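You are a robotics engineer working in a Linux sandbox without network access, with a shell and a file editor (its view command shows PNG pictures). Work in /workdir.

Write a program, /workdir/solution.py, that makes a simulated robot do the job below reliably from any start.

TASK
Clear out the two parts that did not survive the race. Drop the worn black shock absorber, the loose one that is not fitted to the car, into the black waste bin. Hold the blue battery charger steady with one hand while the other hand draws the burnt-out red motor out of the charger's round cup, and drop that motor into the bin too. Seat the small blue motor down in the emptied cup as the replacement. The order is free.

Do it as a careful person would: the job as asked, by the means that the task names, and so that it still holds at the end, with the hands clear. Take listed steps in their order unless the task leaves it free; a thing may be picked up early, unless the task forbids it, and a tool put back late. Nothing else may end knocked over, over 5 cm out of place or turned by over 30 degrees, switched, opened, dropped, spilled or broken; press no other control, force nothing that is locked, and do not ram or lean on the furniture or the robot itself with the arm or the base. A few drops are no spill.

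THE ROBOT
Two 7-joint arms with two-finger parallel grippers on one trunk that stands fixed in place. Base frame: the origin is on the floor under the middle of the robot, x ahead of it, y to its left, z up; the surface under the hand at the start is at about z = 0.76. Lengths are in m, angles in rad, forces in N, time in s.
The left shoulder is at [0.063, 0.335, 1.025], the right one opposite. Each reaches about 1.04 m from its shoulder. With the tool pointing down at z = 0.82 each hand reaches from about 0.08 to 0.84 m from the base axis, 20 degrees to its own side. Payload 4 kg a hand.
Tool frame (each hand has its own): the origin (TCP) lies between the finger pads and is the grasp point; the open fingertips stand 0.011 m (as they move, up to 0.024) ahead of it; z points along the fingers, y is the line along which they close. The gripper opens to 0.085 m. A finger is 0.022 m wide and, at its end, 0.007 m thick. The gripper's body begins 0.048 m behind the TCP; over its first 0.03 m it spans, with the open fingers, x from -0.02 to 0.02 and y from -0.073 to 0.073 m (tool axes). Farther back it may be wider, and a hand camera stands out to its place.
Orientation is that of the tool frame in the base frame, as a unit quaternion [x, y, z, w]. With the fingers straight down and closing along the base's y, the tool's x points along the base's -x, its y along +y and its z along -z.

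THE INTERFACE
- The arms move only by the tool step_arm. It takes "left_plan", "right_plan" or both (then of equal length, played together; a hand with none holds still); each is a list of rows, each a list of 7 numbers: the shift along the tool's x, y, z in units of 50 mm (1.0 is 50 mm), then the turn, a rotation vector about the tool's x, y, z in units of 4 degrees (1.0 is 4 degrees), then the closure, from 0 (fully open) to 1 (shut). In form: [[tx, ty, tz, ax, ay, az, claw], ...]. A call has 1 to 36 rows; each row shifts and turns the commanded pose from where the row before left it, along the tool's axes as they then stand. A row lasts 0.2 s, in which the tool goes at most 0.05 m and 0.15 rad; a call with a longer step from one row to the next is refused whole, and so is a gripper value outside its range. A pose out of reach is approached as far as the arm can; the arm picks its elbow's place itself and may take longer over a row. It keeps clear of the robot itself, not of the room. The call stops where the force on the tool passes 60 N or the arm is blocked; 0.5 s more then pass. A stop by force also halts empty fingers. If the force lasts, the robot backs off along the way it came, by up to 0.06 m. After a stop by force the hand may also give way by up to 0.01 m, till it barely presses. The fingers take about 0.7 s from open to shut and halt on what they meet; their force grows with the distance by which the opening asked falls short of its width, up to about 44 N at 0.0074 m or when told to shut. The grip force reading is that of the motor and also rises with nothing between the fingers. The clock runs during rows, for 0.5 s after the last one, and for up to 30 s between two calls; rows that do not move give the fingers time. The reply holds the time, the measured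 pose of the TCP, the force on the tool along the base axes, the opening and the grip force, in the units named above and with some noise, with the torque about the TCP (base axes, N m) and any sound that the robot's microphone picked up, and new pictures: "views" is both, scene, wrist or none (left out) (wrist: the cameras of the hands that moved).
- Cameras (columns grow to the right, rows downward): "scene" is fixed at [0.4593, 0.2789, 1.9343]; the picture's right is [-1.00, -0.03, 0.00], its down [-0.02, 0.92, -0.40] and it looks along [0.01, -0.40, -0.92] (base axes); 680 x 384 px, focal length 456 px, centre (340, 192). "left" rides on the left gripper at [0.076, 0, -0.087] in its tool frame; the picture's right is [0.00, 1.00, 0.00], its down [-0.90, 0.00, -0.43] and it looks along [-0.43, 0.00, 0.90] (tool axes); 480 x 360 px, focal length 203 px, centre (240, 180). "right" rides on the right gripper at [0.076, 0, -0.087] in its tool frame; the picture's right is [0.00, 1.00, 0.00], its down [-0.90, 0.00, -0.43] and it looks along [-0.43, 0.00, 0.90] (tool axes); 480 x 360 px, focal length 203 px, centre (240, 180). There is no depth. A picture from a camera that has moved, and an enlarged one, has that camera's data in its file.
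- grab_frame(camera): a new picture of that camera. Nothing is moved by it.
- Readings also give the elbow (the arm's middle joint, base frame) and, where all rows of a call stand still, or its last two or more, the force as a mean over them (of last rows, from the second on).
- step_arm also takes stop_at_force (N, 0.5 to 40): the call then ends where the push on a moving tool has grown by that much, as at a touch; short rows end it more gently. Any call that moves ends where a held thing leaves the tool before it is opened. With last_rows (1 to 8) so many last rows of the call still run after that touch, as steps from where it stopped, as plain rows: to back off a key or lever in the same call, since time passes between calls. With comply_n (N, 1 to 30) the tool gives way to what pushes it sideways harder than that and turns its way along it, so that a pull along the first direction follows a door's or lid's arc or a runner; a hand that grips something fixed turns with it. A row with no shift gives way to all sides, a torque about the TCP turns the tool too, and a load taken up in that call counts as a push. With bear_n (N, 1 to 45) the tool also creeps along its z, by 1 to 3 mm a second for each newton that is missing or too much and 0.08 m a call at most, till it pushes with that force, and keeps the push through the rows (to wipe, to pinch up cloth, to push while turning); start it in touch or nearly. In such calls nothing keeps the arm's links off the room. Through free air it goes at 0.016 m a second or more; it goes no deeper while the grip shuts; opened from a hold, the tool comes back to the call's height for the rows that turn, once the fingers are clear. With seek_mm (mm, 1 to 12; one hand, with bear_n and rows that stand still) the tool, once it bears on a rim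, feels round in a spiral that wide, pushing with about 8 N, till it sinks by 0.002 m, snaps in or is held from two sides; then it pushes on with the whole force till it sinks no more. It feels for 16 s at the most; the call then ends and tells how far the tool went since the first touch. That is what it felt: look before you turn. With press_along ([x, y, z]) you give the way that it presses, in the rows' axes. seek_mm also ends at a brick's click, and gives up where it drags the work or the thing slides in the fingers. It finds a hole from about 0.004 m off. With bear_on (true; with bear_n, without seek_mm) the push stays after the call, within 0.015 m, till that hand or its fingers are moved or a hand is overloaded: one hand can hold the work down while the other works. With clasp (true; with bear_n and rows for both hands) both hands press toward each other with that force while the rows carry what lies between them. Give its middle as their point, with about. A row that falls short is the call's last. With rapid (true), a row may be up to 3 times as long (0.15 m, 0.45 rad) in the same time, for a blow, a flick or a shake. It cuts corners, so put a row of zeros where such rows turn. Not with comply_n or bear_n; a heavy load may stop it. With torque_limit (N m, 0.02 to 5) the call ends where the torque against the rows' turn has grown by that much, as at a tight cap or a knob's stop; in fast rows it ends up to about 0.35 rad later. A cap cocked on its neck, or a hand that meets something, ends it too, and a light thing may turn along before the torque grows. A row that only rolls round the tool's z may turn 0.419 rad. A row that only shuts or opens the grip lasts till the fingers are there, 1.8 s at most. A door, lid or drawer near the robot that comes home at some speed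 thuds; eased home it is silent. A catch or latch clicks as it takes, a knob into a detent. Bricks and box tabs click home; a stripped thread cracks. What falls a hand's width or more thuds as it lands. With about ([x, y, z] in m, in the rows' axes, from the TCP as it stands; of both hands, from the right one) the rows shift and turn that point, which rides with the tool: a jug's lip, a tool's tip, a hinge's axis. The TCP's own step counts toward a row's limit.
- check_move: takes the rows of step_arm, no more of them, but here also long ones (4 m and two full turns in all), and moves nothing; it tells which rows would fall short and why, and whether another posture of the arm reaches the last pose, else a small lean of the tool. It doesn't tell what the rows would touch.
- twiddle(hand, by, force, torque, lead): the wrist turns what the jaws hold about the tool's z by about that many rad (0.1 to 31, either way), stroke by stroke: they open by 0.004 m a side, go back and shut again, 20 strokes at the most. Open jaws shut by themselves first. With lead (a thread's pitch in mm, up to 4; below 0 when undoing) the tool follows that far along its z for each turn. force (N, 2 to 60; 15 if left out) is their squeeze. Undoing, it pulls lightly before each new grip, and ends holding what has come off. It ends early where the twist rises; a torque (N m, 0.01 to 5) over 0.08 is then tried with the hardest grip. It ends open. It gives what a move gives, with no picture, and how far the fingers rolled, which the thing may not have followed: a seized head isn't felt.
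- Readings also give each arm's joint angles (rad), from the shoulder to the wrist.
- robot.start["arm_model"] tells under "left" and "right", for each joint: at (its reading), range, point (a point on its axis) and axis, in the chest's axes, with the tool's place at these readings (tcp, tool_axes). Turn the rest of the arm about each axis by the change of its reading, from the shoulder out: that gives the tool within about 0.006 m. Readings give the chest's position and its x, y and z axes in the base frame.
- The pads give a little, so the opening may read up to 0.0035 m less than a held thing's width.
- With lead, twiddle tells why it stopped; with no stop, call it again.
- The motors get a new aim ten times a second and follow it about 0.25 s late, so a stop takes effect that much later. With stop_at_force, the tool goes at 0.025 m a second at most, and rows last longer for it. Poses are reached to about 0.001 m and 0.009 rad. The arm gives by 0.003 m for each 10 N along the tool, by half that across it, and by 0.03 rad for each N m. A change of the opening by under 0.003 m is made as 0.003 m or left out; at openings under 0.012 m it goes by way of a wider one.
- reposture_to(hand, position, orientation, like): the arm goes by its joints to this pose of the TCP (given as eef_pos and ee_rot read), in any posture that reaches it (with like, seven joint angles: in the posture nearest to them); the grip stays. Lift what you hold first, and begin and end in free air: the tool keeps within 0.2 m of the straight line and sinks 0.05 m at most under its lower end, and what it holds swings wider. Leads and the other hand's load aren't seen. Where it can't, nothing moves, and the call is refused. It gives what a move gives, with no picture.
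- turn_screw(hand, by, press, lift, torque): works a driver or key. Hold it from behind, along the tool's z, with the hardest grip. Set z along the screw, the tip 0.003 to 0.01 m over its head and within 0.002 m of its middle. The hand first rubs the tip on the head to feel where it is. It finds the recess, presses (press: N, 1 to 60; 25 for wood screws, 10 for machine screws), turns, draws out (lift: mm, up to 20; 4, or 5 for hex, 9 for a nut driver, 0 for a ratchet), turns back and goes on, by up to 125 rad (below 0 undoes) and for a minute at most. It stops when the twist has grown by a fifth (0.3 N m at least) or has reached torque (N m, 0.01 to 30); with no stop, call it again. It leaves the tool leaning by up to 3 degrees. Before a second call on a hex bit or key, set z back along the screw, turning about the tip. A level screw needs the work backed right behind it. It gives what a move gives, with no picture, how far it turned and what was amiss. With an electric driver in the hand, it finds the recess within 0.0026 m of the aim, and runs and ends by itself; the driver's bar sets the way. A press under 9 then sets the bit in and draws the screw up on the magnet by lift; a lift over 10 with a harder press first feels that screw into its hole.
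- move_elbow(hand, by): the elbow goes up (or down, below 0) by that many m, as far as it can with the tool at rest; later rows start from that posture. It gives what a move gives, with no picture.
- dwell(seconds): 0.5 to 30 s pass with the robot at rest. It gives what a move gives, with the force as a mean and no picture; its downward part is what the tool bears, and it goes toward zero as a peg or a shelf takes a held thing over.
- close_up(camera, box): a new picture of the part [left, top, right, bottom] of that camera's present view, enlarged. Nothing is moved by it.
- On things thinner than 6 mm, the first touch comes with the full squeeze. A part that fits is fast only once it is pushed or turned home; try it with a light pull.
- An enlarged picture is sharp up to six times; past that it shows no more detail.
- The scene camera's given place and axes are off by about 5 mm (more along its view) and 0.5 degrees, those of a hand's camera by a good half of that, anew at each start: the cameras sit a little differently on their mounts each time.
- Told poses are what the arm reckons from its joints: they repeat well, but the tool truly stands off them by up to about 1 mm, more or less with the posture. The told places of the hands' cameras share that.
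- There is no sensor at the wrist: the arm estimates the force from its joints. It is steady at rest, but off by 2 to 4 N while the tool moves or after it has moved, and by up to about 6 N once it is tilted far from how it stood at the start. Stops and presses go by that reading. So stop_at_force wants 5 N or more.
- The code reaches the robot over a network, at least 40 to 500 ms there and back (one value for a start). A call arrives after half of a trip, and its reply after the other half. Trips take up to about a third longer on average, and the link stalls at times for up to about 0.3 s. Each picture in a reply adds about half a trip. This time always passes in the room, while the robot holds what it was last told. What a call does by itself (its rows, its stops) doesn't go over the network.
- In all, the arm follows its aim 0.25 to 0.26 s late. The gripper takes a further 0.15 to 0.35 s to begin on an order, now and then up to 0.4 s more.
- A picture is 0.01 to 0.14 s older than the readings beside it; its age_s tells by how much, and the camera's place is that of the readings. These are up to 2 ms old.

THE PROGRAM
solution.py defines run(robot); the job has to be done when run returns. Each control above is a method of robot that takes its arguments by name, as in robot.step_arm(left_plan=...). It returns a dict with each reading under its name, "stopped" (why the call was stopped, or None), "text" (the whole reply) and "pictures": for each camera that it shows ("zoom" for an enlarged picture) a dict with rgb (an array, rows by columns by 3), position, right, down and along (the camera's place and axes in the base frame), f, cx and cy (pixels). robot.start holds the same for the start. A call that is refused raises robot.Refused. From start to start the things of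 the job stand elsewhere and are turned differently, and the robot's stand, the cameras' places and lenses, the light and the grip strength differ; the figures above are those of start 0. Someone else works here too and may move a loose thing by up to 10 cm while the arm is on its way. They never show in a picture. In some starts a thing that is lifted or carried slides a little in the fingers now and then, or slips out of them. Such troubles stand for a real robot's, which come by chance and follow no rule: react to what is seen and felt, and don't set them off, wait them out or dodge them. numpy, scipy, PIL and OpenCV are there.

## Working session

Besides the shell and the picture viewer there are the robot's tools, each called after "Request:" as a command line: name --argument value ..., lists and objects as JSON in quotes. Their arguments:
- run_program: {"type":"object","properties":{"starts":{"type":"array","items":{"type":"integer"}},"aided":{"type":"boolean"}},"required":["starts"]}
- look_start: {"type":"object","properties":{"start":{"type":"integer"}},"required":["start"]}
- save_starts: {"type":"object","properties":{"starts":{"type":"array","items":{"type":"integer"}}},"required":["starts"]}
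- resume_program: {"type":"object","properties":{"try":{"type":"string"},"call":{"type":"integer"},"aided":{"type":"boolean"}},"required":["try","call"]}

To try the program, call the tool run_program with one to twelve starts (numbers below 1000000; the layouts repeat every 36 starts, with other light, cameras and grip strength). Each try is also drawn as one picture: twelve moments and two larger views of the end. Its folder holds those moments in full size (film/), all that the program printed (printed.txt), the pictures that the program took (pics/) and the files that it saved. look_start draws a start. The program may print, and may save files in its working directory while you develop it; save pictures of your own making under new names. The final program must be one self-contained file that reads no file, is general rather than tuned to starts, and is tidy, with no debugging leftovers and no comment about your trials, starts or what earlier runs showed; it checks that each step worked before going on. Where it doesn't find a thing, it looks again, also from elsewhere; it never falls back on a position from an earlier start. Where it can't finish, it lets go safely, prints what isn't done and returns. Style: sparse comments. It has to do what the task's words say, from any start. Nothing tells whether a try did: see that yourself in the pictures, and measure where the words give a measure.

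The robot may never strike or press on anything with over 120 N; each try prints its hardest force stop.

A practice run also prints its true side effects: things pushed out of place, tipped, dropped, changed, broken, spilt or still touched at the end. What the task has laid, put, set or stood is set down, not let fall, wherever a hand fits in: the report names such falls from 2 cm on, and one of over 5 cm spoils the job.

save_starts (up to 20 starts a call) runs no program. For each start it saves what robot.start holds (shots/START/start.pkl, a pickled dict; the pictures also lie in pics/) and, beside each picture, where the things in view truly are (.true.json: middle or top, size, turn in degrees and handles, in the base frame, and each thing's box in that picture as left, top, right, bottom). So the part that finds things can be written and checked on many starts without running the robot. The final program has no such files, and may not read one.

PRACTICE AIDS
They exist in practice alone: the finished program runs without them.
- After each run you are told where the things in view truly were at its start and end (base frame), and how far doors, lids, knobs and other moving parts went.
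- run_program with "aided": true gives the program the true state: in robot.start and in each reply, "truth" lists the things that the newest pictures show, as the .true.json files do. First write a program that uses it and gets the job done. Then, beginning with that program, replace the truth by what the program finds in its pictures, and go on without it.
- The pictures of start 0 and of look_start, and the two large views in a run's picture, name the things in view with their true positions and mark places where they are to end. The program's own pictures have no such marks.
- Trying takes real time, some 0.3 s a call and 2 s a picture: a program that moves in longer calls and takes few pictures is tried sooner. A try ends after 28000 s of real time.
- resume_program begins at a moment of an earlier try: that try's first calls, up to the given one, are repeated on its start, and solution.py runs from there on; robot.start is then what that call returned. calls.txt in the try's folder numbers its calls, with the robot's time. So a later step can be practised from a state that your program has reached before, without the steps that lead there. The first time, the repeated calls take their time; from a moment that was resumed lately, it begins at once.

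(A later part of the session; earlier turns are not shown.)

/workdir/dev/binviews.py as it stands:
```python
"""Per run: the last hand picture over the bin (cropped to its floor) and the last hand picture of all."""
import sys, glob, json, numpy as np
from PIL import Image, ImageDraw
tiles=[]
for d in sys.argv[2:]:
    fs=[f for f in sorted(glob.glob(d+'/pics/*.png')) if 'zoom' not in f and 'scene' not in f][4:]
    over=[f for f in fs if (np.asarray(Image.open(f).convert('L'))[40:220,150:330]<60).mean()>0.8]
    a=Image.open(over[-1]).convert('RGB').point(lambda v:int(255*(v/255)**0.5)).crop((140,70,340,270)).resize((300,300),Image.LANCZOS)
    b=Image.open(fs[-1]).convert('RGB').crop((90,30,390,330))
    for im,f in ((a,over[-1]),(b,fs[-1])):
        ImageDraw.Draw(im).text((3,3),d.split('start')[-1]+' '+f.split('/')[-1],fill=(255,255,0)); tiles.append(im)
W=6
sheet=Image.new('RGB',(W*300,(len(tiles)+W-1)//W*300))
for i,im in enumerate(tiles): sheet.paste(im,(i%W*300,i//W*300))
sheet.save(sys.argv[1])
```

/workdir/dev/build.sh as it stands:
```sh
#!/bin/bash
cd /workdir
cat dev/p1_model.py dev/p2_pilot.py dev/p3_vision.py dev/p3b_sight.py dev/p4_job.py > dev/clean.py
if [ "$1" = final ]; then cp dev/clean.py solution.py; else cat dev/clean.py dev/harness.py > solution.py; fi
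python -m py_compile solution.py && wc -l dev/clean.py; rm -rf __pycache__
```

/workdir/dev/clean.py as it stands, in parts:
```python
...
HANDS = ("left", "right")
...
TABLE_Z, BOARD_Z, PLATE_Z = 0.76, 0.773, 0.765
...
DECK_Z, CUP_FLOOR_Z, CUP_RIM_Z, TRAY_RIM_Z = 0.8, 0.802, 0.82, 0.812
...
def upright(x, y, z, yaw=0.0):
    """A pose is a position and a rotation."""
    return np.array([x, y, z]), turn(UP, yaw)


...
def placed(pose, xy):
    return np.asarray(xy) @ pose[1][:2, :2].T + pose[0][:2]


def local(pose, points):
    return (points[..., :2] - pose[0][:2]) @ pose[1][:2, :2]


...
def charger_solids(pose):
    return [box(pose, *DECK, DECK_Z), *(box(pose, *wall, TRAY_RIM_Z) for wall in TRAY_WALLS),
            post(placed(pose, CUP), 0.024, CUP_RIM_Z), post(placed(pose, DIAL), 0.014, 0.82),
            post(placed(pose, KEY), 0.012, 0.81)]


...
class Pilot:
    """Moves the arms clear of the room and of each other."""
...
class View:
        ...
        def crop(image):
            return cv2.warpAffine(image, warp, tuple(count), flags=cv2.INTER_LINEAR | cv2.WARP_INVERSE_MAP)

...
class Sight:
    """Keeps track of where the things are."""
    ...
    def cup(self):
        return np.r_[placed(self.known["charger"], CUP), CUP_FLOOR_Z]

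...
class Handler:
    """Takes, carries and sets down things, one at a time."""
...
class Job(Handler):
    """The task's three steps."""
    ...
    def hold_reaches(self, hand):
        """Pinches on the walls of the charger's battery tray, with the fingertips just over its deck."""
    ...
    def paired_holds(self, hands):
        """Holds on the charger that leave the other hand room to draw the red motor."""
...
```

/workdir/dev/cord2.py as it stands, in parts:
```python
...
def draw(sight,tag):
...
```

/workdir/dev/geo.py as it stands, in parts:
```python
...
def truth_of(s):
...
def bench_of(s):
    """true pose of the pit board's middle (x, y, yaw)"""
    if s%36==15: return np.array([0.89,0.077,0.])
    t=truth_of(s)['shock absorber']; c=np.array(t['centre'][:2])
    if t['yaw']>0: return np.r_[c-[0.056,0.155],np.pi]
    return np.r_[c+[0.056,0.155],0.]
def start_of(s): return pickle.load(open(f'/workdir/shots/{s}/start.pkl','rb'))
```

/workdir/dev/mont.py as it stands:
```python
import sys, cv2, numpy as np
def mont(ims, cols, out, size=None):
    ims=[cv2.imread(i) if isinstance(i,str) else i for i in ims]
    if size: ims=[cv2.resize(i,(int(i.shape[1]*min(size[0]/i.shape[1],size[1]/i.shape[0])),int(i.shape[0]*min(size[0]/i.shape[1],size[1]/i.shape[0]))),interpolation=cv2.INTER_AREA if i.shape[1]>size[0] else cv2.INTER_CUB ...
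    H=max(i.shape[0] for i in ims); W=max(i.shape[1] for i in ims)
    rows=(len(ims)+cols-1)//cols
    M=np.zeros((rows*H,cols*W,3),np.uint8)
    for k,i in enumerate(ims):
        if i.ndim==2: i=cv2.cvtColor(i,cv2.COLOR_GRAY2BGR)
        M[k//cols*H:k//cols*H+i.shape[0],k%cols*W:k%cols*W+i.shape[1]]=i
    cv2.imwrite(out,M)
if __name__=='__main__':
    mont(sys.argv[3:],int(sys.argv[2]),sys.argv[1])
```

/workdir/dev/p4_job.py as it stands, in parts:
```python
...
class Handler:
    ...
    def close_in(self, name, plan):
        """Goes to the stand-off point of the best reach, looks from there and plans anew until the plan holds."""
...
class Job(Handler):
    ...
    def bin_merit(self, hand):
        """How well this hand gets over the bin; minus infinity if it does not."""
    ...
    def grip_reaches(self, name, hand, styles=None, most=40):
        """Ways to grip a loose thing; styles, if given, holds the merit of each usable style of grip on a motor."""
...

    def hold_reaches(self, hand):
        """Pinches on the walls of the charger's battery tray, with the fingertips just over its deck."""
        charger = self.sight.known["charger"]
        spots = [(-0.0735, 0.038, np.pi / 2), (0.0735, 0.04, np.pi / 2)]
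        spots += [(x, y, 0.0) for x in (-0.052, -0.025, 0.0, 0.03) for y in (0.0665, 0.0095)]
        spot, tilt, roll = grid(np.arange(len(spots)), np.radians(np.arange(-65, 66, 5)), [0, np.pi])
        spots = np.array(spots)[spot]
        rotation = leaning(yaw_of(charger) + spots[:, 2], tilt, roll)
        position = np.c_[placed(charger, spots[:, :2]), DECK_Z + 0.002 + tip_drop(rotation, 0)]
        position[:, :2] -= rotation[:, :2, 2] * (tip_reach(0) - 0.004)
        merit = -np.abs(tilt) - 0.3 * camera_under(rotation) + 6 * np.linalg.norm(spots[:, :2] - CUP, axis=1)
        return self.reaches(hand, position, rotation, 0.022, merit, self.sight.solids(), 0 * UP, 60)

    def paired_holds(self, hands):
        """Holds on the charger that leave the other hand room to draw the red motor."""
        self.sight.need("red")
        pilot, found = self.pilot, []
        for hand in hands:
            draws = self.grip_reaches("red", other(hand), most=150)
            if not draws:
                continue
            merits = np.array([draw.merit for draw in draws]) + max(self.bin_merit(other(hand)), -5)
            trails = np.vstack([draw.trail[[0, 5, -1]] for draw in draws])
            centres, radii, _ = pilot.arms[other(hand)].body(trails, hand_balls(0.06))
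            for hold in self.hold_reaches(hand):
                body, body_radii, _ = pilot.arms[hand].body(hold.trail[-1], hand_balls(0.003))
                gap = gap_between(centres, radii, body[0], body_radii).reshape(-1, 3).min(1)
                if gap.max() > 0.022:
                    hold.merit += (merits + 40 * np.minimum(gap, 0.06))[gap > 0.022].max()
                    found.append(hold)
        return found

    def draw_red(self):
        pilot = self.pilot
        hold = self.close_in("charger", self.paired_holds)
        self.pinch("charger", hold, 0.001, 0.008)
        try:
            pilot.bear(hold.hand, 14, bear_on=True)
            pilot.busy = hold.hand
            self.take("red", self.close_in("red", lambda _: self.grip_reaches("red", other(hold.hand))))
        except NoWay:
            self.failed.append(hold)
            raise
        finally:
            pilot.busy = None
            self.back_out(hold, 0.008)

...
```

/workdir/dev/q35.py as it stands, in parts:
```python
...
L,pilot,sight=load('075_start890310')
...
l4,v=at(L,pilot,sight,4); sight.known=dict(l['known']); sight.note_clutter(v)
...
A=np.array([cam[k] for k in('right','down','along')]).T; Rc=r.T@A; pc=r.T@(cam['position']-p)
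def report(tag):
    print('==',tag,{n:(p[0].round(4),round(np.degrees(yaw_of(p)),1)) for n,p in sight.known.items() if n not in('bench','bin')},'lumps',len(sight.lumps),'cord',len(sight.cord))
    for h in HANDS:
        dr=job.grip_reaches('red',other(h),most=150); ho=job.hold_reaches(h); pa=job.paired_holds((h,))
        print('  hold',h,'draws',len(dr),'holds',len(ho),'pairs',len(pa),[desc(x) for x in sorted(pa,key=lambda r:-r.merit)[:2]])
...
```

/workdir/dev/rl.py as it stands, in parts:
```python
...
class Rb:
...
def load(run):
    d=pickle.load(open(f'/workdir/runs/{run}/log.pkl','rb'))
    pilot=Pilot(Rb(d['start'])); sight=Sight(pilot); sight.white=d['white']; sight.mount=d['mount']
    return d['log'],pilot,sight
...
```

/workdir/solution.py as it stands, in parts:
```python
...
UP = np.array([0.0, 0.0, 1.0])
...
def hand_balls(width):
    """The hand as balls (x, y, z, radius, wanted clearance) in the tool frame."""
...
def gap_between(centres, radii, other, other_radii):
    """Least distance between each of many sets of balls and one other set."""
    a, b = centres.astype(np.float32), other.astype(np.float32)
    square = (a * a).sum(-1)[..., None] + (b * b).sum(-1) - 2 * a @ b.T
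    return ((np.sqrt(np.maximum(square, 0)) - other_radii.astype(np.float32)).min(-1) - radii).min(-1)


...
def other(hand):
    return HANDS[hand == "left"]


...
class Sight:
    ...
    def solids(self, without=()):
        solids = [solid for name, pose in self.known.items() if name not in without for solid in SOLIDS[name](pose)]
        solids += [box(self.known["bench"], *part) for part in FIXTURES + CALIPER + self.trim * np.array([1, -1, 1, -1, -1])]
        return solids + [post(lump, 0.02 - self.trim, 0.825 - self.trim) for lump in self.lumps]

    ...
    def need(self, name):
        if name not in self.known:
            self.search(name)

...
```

```bash
cd /workdir; cat > dev/q36.py <<'E'
import sys,time,warnings; sys.path.insert(0,'/workdir/dev'); warnings.simplefilter('ignore')
from rl import *
from geo import start_of,bench_of,truth_of
def desc(r):
    z=r.rotation[:,2]
    return f"{r.hand[0]} az{np.degrees(np.arctan2(z[1],z[0])):.0f} t{np.degrees(np.arccos(min(1,-z[2]))):.0f}{'v' if r.rotation[2,0]<-0.05 else ''} m{r.merit:.1f}"
def make(n,rng=None,move=0):
    pilot=Pilot(Rb(start_of(n))); sight=Sight(pilot); T=truth_of(n); b=bench_of(n); c=T['battery charger']
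    e=np.zeros(2) if rng is None else rng.normal(size=2)*0.002
    sight.known={'bench':upright(b[0],b[1],TABLE_Z,b[2]),'bin':upright(*T['waste bin']['centre'][:2],TABLE_Z),
                 'charger':upright(*(c['centre'][:2]+e),DECK_Z,np.radians(c['yaw']))}
    if 'blue' in T: sight.known['blue']=upright(*T['blue']['centre'][:2],T['blue']['centre'][2]-0.027)
    sight.known['red']=upright(*sight.cup())
    job=Job.__new__(Job); job.pilot,job.sight,job.failed=pilot,sight,[]
    return job
def wide(job,hands,nd,nh):
    g,r=Job.grip_reaches,Handler.reaches
    job.grip_reaches=lambda n,h,most:g(job,n,h,most=nd)
    def rr(*a,**k):
        if len(a)==8: a=a[:7]+(nh,)
        return r(job,*a,**k)
    job.reaches=rr
    out=job.paired_holds(hands); del job.grip_reaches,job.reaches
    return out
if __name__=='__main__':
  for n in map(int,sys.argv[1:]):
    job=make(n); s=f'L{n:2d}'
    for nd,nh in ((150,60),(600,200)):
        t=time.time(); f=wide(job,HANDS,nd,nh)
        s+=f" | {[sum(x.hand==h for x in f) for h in HANDS]} {desc(max(f,key=lambda r:r.merit)) if f else '-'} {time.time()-t:.0f}s"
    print(s,flush=True)
E
export OMP_NUM_THREADS=1 OPENBLAS_NUM_THREADS=1; (python dev/q36.py $(seq 0 17) > /tmp/a1.txt 2>&1 & python dev/q36.py $(seq 18 35) > /tmp/a2.txt 2>&1; wait); cat /tmp/a1.txt /tmp/a2.txt
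```

```text
L 0 | [11, 17] r az96 t25 m5.5 3s | [70, 140] r az96 t25 m5.5 13s
L 1 | [36, 38] l az3 t5v m5.9 3s | [159, 140] l az3 t5v m5.9 10s
L 2 | [32, 17] l az-67 t10 m5.7 3s | [128, 129] l az-67 t10 m5.7 13s
L 3 | [36, 17] l az167 t5v m5.8 3s | [145, 105] l az167 t5v m5.8 12s
L 4 | [35, 6] l az9 t5v m5.5 3s | [153, 102] l az9 t5v m5.5 9s
L 5 | [0, 35] r az41 t5v m5.7 3s | [17, 163] r az41 t5v m5.7 14s
L 6 | [0, 44] r az95 t5v m6.1 3s | [18, 177] r az95 t5v m6.1 11s
L 7 | [4, 38] r az89 t40 m5.3 3s | [74, 110] r az89 t40 m5.3 10s
L 8 | [0, 49] r az0 t0 m2.1 2s | [5, 92] r az0 t0 m2.1 7s
L 9 | [5, 32] r az0 t0 m5.9 3s | [33, 88] r az0 t0 m5.9 9s
L10 | [23, 20] l az-59 t10 m5.7 3s | [98, 99] l az-59 t10 m5.7 11s
L11 | [39, 7] l az-140 t5v m5.9 3s | [170, 12] l az0 t0 m6.0 10s
L12 | [46, 28] l az-169 t5v m6.0 3s | [168, 28] l az-169 t5v m6.0 9s
L13 | [33, 16] l az146 t5v m5.8 3s | [148, 96] l az146 t5v m5.8 14s
L14 | [35, 12] l az175 t5v m5.7 3s | [163, 110] l az175 t5v m5.7 14s
L15 | [37, 2] l az-128 t5v m5.9 3s | [168, 36] l az0 t0 m5.9 14s
L16 | [48, 26] l az-180 t5v m5.9 3s | [163, 34] l az-180 t5v m5.9 8s
L17 | [0, 37] r az-0 t5v m4.7 3s | [13, 133] r az-0 t5v m4.7 9s
L18 | [7, 32] r az0 t0 m5.7 3s | [66, 153] r az0 t0 m5.7 13s
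L19 | [7, 45] r az69 t5v m5.7 3s | [82, 162] r az69 t5v m5.7 13s
L20 | [14, 36] r az90 t5v m5.7 3s | [94, 151] r az90 t5v m5.7 14s
L21 | [34, 22] l az157 t5v m5.9 3s | [161, 65] l az157 t5v m5.9 11s
L22 | [37, 0] l az159 t5v m5.9 4s | [161, 84] l az159 t5v m5.9 14s
L23 | [35, 17] l az163 t5v m5.8 4s | [166, 106] l az163 t5v m5.8 12s
L24 | [34, 17] l az113 t5v m5.7 3s | [134, 105] l az113 t5v m5.7 15s
L25 | [53, 12] l az-147 t5v m5.8 3s | [172, 12] l az-147 t5v m5.8 8s
L26 | [0, 49] r az36 t5v m6.1 3s | [51, 173] r az36 t5v m6.1 12s
L27 | [0, 53] r az3 t5v m6.0 2s | [31, 158] r az3 t5v m6.0 9s
L28 | [8, 42] r az77 t5v m6.0 3s | [85, 148] r az77 t5v m6.0 13s
L29 | [0, 2] r az69 t55 m4.6 1s | [0, 2] r az69 t55 m4.6 3s
L30 | [0, 44] r az41 t5v m5.9 3s | [48, 170] r az41 t5v m5.9 13s
L31 | [39, 9] l az0 t0 m5.9 3s | [167, 95] l az0 t0 m5.9 14s
L32 | [35, 22] l az152 t5v m5.9 3s | [163, 97] l az152 t5v m5.9 13s
L33 | [13, 23] r az91 t35 m5.3 3s | [105, 132] r az91 t35 m5.3 12s
L34 | [1, 36] r az58 t5v m5.8 3s | [53, 165] r az58 t5v m5.8 13s
L35 | [32, 7] l az8 t5v m5.8 3s | [138, 119] l az8 t5v m5.8 10s
```

```bash
cd /workdir; cat >> dev/q35.py <<'E'
E
sed -e 's/^    report(a)/    report(a); ims.append(cv2.resize(drawc(a),None,fx=1,fy=1)); hh(a)/' -e "s/^report('before')/ims=[]/" dev/q35.py > dev/q35b.py
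python - <<'E'
s=open('/workdir/dev/q35b.py').read()
s=s.replace("def report(tag):",'''def drawc(tag):
    c=sight.known['charger']; im=np.full((560,560,3),255,np.uint8)
    def P(xy): q=local(c,np.atleast_2d(xy)); return np.int32(np.c_[280+q[:,0]*1400,330-q[:,1]*1400])
    for cx,cy,yaw,hx,hy,r,lo,hi in charger_solids(c):
        if hx: cv2.polylines(im,[P(placed(upright(cx,cy,0,yaw),[(-hx,-hy),(hx,-hy),(hx,hy),(-hx,hy)]))],True,(150,150,150))
        else: cv2.circle(im,tuple(P([cx,cy])[0].tolist()),int(abs(r)*1400),(150,150,150))
    for p in sight.lumps: cv2.circle(im,tuple(P(p[:2])[0].tolist()),28,(200,0,200),1)
    for p in sight.cord:
        k=cv2.applyColorMap(np.uint8([[np.clip((p[7]-0.76)/0.11,0,1)*255]]),cv2.COLORMAP_JET)[0,0].tolist()
        cv2.circle(im,tuple(P(p[:2])[0].tolist()),5,k,-1)
    cv2.putText(im,tag,(3,14),0,0.5,(0,0,0),1); return im
def hh(tag):
    import collections
    for h in ('right',):
        ho=job.hold_reaches(h); print('   ',collections.Counter(tuple(local(sight.known['charger'],x.position+x.rotation[:,2]*0.02).round(2).tolist()) for x in ho), round(ho[0].merit,1), round(ho[-1].merit,1))
def report(tag):''')
s+="\ncv2.imwrite('/workdir/v/y.png',np.hstack(ims))\n"
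open('/workdir/dev/q35b.py','w').write(s)
E
OMP_NUM_THREADS=1 python dev/q35b.py | grep -v "^==" 
```

```text
  hold left draws 150 holds 60 pairs 0 []
  hold right draws 150 holds 60 pairs 7 ['r [0.5   0.037 0.828] az132 t15v m4.4', 'r [0.498 0.04  0.827] az132 t5v m4.3']
    Counter({(-0.05, 0.01): 16, (0.07, 0.04): 14, (-0.03, 0.01): 11, (-0.0, 0.01): 11, (-0.02, 0.01): 8}) 2.3 1.3
  hold left draws 150 holds 60 pairs 5 ['l [0.382 0.108 0.829] az42 t25v m3.6', 'l [0.381 0.107 0.828] az42 t30v m3.5']
  hold right draws 150 holds 60 pairs 3 ['r [0.381 0.107 0.828] az42 t30v m3.7', 'r [0.382 0.108 0.829] az42 t25v m3.3']
    Counter({(0.07, 0.04): 21, (-0.0, 0.01): 16, (-0.02, 0.01): 11, (-0.03, 0.01): 6, (-0.05, 0.01): 6}) 2.3 0.9
  hold left draws 150 holds 60 pairs 1 ['l [0.503 0.014 0.828] az-138 t40 m3.5']
  hold right draws 150 holds 60 pairs 11 ['r [0.494 0.006 0.826] az0 t0 m5.7', 'r [0.495 0.007 0.827] az-138 t5 m5.4']
    Counter({(-0.0, 0.01): 16, (0.07, 0.04): 15, (-0.07, 0.04): 10, (-0.02, 0.01): 9, (-0.03, 0.01): 5, (-0.05, 0.01): 5}) 2.4 1.1
```

View /workdir/v/y.png

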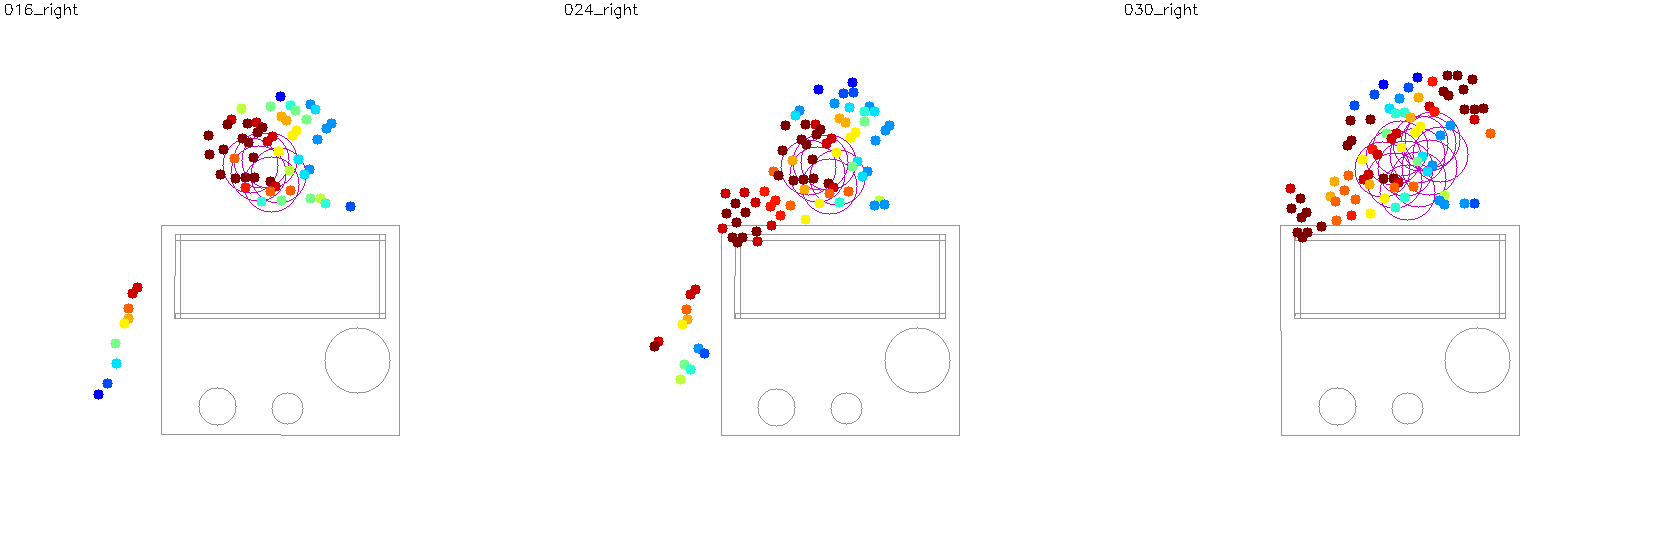

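```bash
cd /workdir; python - <<'E'
p='dev/p4_job.py'; s=open(p).read()
a=s.index('    def paired_holds(self, hands):'); b=s.index('    def draw_red(self):')
new='''    def roomy_holds(self, hand, most):
        """Holds on the charger that leave the other hand room to draw the red motor."""
        pilot, found, needed = self.pilot, [], 0.022 - self.sight.trim
        draws = self.grip_reaches("red", other(hand), most=3 * most)
        if not draws:
            return []
        merits = np.array([draw.merit for draw in draws]) + max(self.bin_merit(other(hand)), -5)
        trails = np.vstack([draw.trail[[0, 5, -1]] for draw in draws])
        centres, radii, _ = pilot.arms[other(hand)].body(trails, hand_balls(0.06))
        for hold in self.hold_reaches(hand, most):
            body, body_radii, _ = pilot.arms[hand].body(hold.trail[-1], hand_balls(0.003))
            gap = gap_between(centres, radii, body[0], body_radii).reshape(-1, 3).min(1)
            if gap.max() > needed:
                hold.merit += (merits + 40 * np.minimum(gap, 0.06))[gap > needed].max()
                found.append(hold)
        return found

    def charger_reaches(self, hands):
        """Tries the handiest holds and draws first, and all the rest if no good pair is among them."""
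        self.sight.need("red")
        for most in (50, 300):
            found = [hold for hand in hands for hold in self.roomy_holds(hand, most)]
            if any(hold.merit > 4.5 for hold in found):
                break
        return found

'''
s=s[:a]+new+s[b:]
s=s.replace('def hold_reaches(self, hand):','def hold_reaches(self, hand, most):').replace('self.sight.solids(), 0 * UP, 60)','self.sight.solids(), 0 * UP, most)').replace('self.close_in("charger", self.paired_holds)','self.close_in("charger", self.charger_reaches)')
open(p,'w').write(s)
E
dev/build.sh final; grep -n "paired_holds\|charger_reaches\|hold_reaches" solution.py
cat > dev/q37.py <<'E'
import sys; sys.path.insert(0,'/workdir/dev')
from q36 import *
rng=np.random.default_rng(int(sys.argv[1]))
for n in map(int,sys.argv[2:]):
    job=make(n,rng); t=time.time(); f=job.charger_reaches(HANDS)
    print(n,[sum(x.hand==h for x in f) for h in HANDS],desc(max(f,key=lambda r:r.merit)) if f else '-',f'{time.time()-t:.0f}s',flush=True)
E
sed -i 's/dr=job.grip_reaches.*$/t=time.time(); pa=job.charger_reaches((h,)); dr=ho=[]; print(round(time.time()-t),end="s ")/' dev/q35.py
export OMP_NUM_THREADS=1 OPENBLAS_NUM_THREADS=1; (python dev/q35.py | grep -v "^==" > /tmp/a1.txt 2>&1 & python dev/q37.py 1 29 29 29 29 29 29 29 29 8 8 17 17 7 33 > /tmp/a2.txt 2>&1; wait); cat /tmp/a1.txt /tmp/a2.txt; python - <<'E'
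import sys; sys.path.insert(0,'/workdir/dev')
from geo import *
T=truth_of(29); print({k:(v['centre'],v['yaw']) for k,v in T.items() if k in('waste bin','battery charger','red','blue')})
E
```

```text
1926 dev/clean.py
1727:    def hold_reaches(self, hand, most):
1749:        for hold in self.hold_reaches(hand, most):
1757:    def charger_reaches(self, hands):
1768:        hold = self.close_in("charger", self.charger_reaches)
12s   hold left draws 0 holds 0 pairs 78 ['l [0.49  0.009 0.827] az-139 t5v m4.4', 'l [0.489 0.008 0.826] az0 t0 m4.4']
2s   hold right draws 0 holds 0 pairs 24 ['r [0.488 0.007 0.827] az41 t5v m6.0', 'r [0.489 0.008 0.826] az0 t0 m6.0']
15s   hold left draws 0 holds 0 pairs 77 ['l [0.5   0.037 0.828] az132 t15v m3.9', 'l [0.498 0.04  0.827] az132 t5v m3.8']
16s   hold right draws 0 holds 0 pairs 205 ['r [0.498 0.04  0.827] az132 t5v m4.7', 'r [ 0.459 -0.002  0.829] az132 t20 m4.7']
13s   hold left draws 0 holds 0 pairs 77 ['l [0.382 0.108 0.829] az42 t25v m3.6', 'l [0.38  0.106 0.828] az42 t35v m3.5']
15s   hold right draws 0 holds 0 pairs 204 ['r [0.478 0.06  0.827] az132 t5v m4.3', 'r [0.477 0.061 0.826] az0 t0 m4.1']
11s   hold left draws 0 holds 0 pairs 77 ['l [0.495 0.007 0.827] az-138 t5v m4.5', 'l [0.494 0.006 0.826] az0 t0 m4.5']
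2s   hold right draws 0 holds 0 pairs 10 ['r [0.494 0.006 0.826] az0 t0 m5.7', 'r [0.495 0.007 0.827] az-138 t5 m5.4']
29 [0, 2] r az69 t55 m4.5 2s
29 [0, 2] r az69 t55 m4.6 2s
29 [0, 2] r az69 t55 m4.5 7s
29 [0, 2] r az69 t55 m4.5 1s
29 [0, 2] r az69 t55 m4.5 2s
29 [0, 2] r az69 t55 m4.5 2s
29 [0, 2] r az69 t55 m4.6 1s
29 [0, 2] r az69 t55 m4.5 2s
8 [5, 92] r az0 t0 m2.1 10s
8 [5, 92] r az0 t0 m2.1 10s
17 [0, 31] r az-0 t5v m4.7 3s
17 [0, 29] r az-0 t5v m4.7 3s
7 [4, 33] r az89 t35 m5.4 3s
33 [11, 18] r az91 t35 m5.3 3s
{'waste bin': ([0.292, 0.123, 0.895], 23.0), 'battery charger': ([0.625, 0.47, 0.79], 159.0), 'red': ([0.581, 0.51, 0.829], 159.0), 'blue': ([0.987, 0.623, 0.8], -31.0)}
```

```bash
cd /workdir/runs; grep -l "charger was moved" */dbg.txt; grep -h "was moved" */dbg.txt | sort | uniq -c; python - <<'E'
import glob,re,numpy as np
for f in sorted(glob.glob('*/dbg.txt')):
    P=[np.array(m.split(),float)[:2] for m in re.findall(r'= charger pic\d+ \[([^\]]*)\]',open(f).read())]
    if len(P)>1 and np.ptp(P,axis=0).max()>0.02: print(f,np.round(P,3).tolist())
E
cd /workdir; cat > dev/q38.py <<'E'
import sys; sys.path.insert(0,'/workdir/dev')
from q36 import *
job=make(29); c=job.sight.known['charger']
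for h in HANDS:
    ho=job.hold_reaches(h,300); dr=job.grip_reaches('red',h,most=900)
    print(h,len(ho),len(dr))
    if h=='right': print([(local(c,x.position+x.rotation[:,2]*0.02).round(2).tolist(),desc(x)) for x in ho]); print([desc(x) for x in dr])
E
OMP_NUM_THREADS=1 python dev/q38.py
```

```text
      9    !! Upset the blue motor was moved
left 262 900
right 2 0
[([-0.07, 0.04], 'r az69 t55 m0.8'), ([-0.07, 0.04], 'r az69 t50 m0.4')]
[]
```

```bash
cd /workdir/runs; python ../dev/binviews.py /workdir/v/x.png $(ls -d 074_* | grep -v 890310) 073_start912212; grep -c dwell 074_*/calls.txt 073_*/calls.txt | grep -v ":0"; cd ..; cmp solution.py dev/clean.py && cp solution.py dev/final_076.py
```

```text
074_start865386/calls.txt:1
074_start877848/calls.txt:3
Traceback (most recent call last):
  File "/workdir/runs/../dev/binviews.py", line 8, in <module>
    a=Image.open(over[-1]).convert('RGB').point(lambda v:int(255*(v/255)**0.5)).crop((140,70,340,270)).resize((300,300),Image.LANCZOS)
                 ~~~~^^^^
IndexError: list index out of range
```

View /workdir/v/x.png

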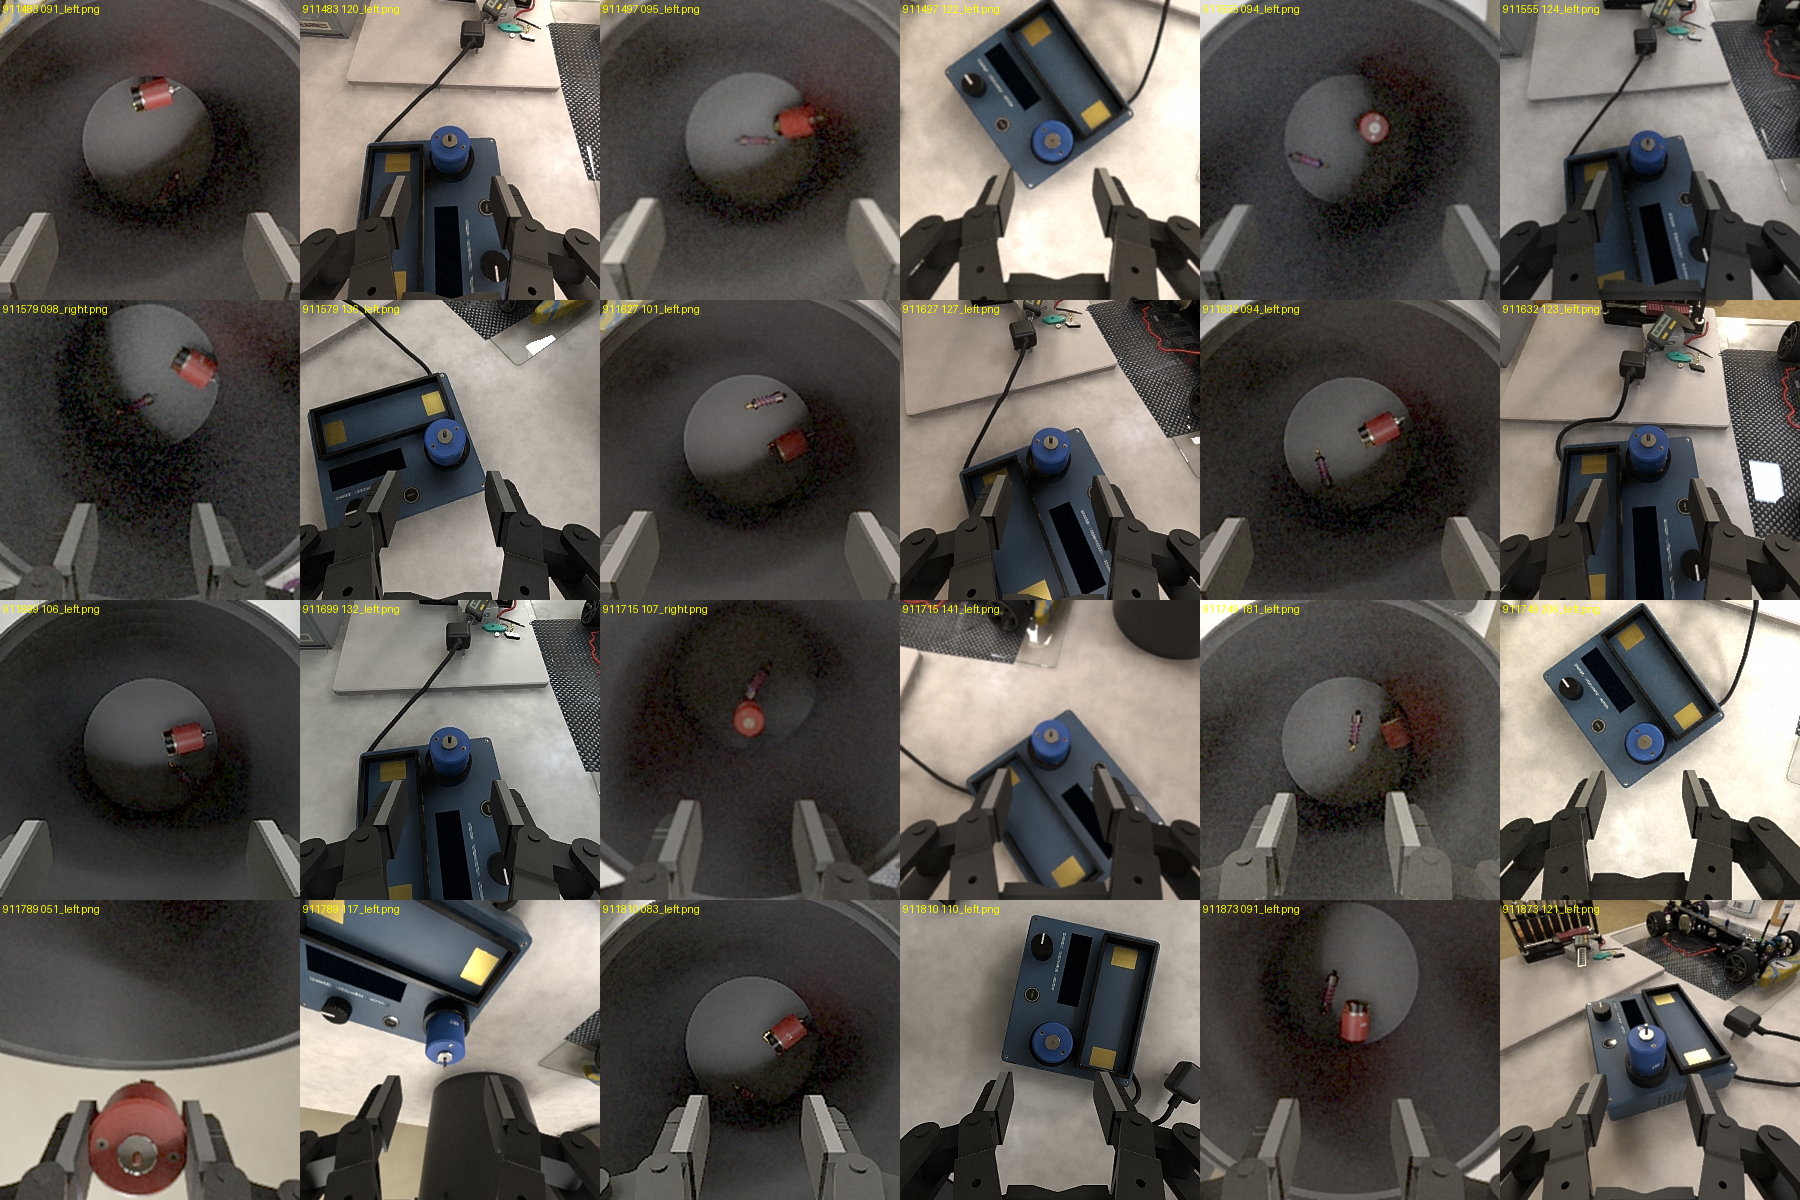

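```bash
cd /workdir/runs; cat > ../dev/binviews.py <<'E'
"""Per run: the hand's picture after the last drop (brightened, middle part)."""
import sys, glob, json, os, numpy as np
from PIL import Image, ImageDraw
if os.path.exists(sys.argv[1]): os.remove(sys.argv[1])
tiles=[]
for d in sys.argv[2:]:
    fs=[f for f in sorted(glob.glob(d+'/pics/*.png')) if 'zoom' not in f and 'scene' not in f][4:]
    z=lambda f:json.load(open(f[:-3]+'json'))['position'][2]
    over=[f for f in fs if z(f)>1.08 and (np.asarray(Image.open(f).convert('L'))[150:200,170:310]<75).mean()>0.5] or fs
    im=Image.open(over[-1]).convert('RGB').point(lambda v:int(255*(v/255)**0.5)).crop((130,70,350,290)).resize((260,260),Image.LANCZOS)
    ImageDraw.Draw(im).text((3,3),d.split('start')[-1]+' '+over[-1].split('/')[-1],fill=(255,255,0)); tiles.append(im)
W=min(6,len(tiles))
sheet=Image.new('RGB',(W*260,(len(tiles)+W-1)//W*260))
for i,im in enumerate(tiles): sheet.paste(im,(i%W*260,i//W*260))
sheet.save(sys.argv[1])
E
python ../dev/binviews.py /workdir/v/x.png 074_start834231 074_start877848 073_start912212
```

```text
(no output)
```

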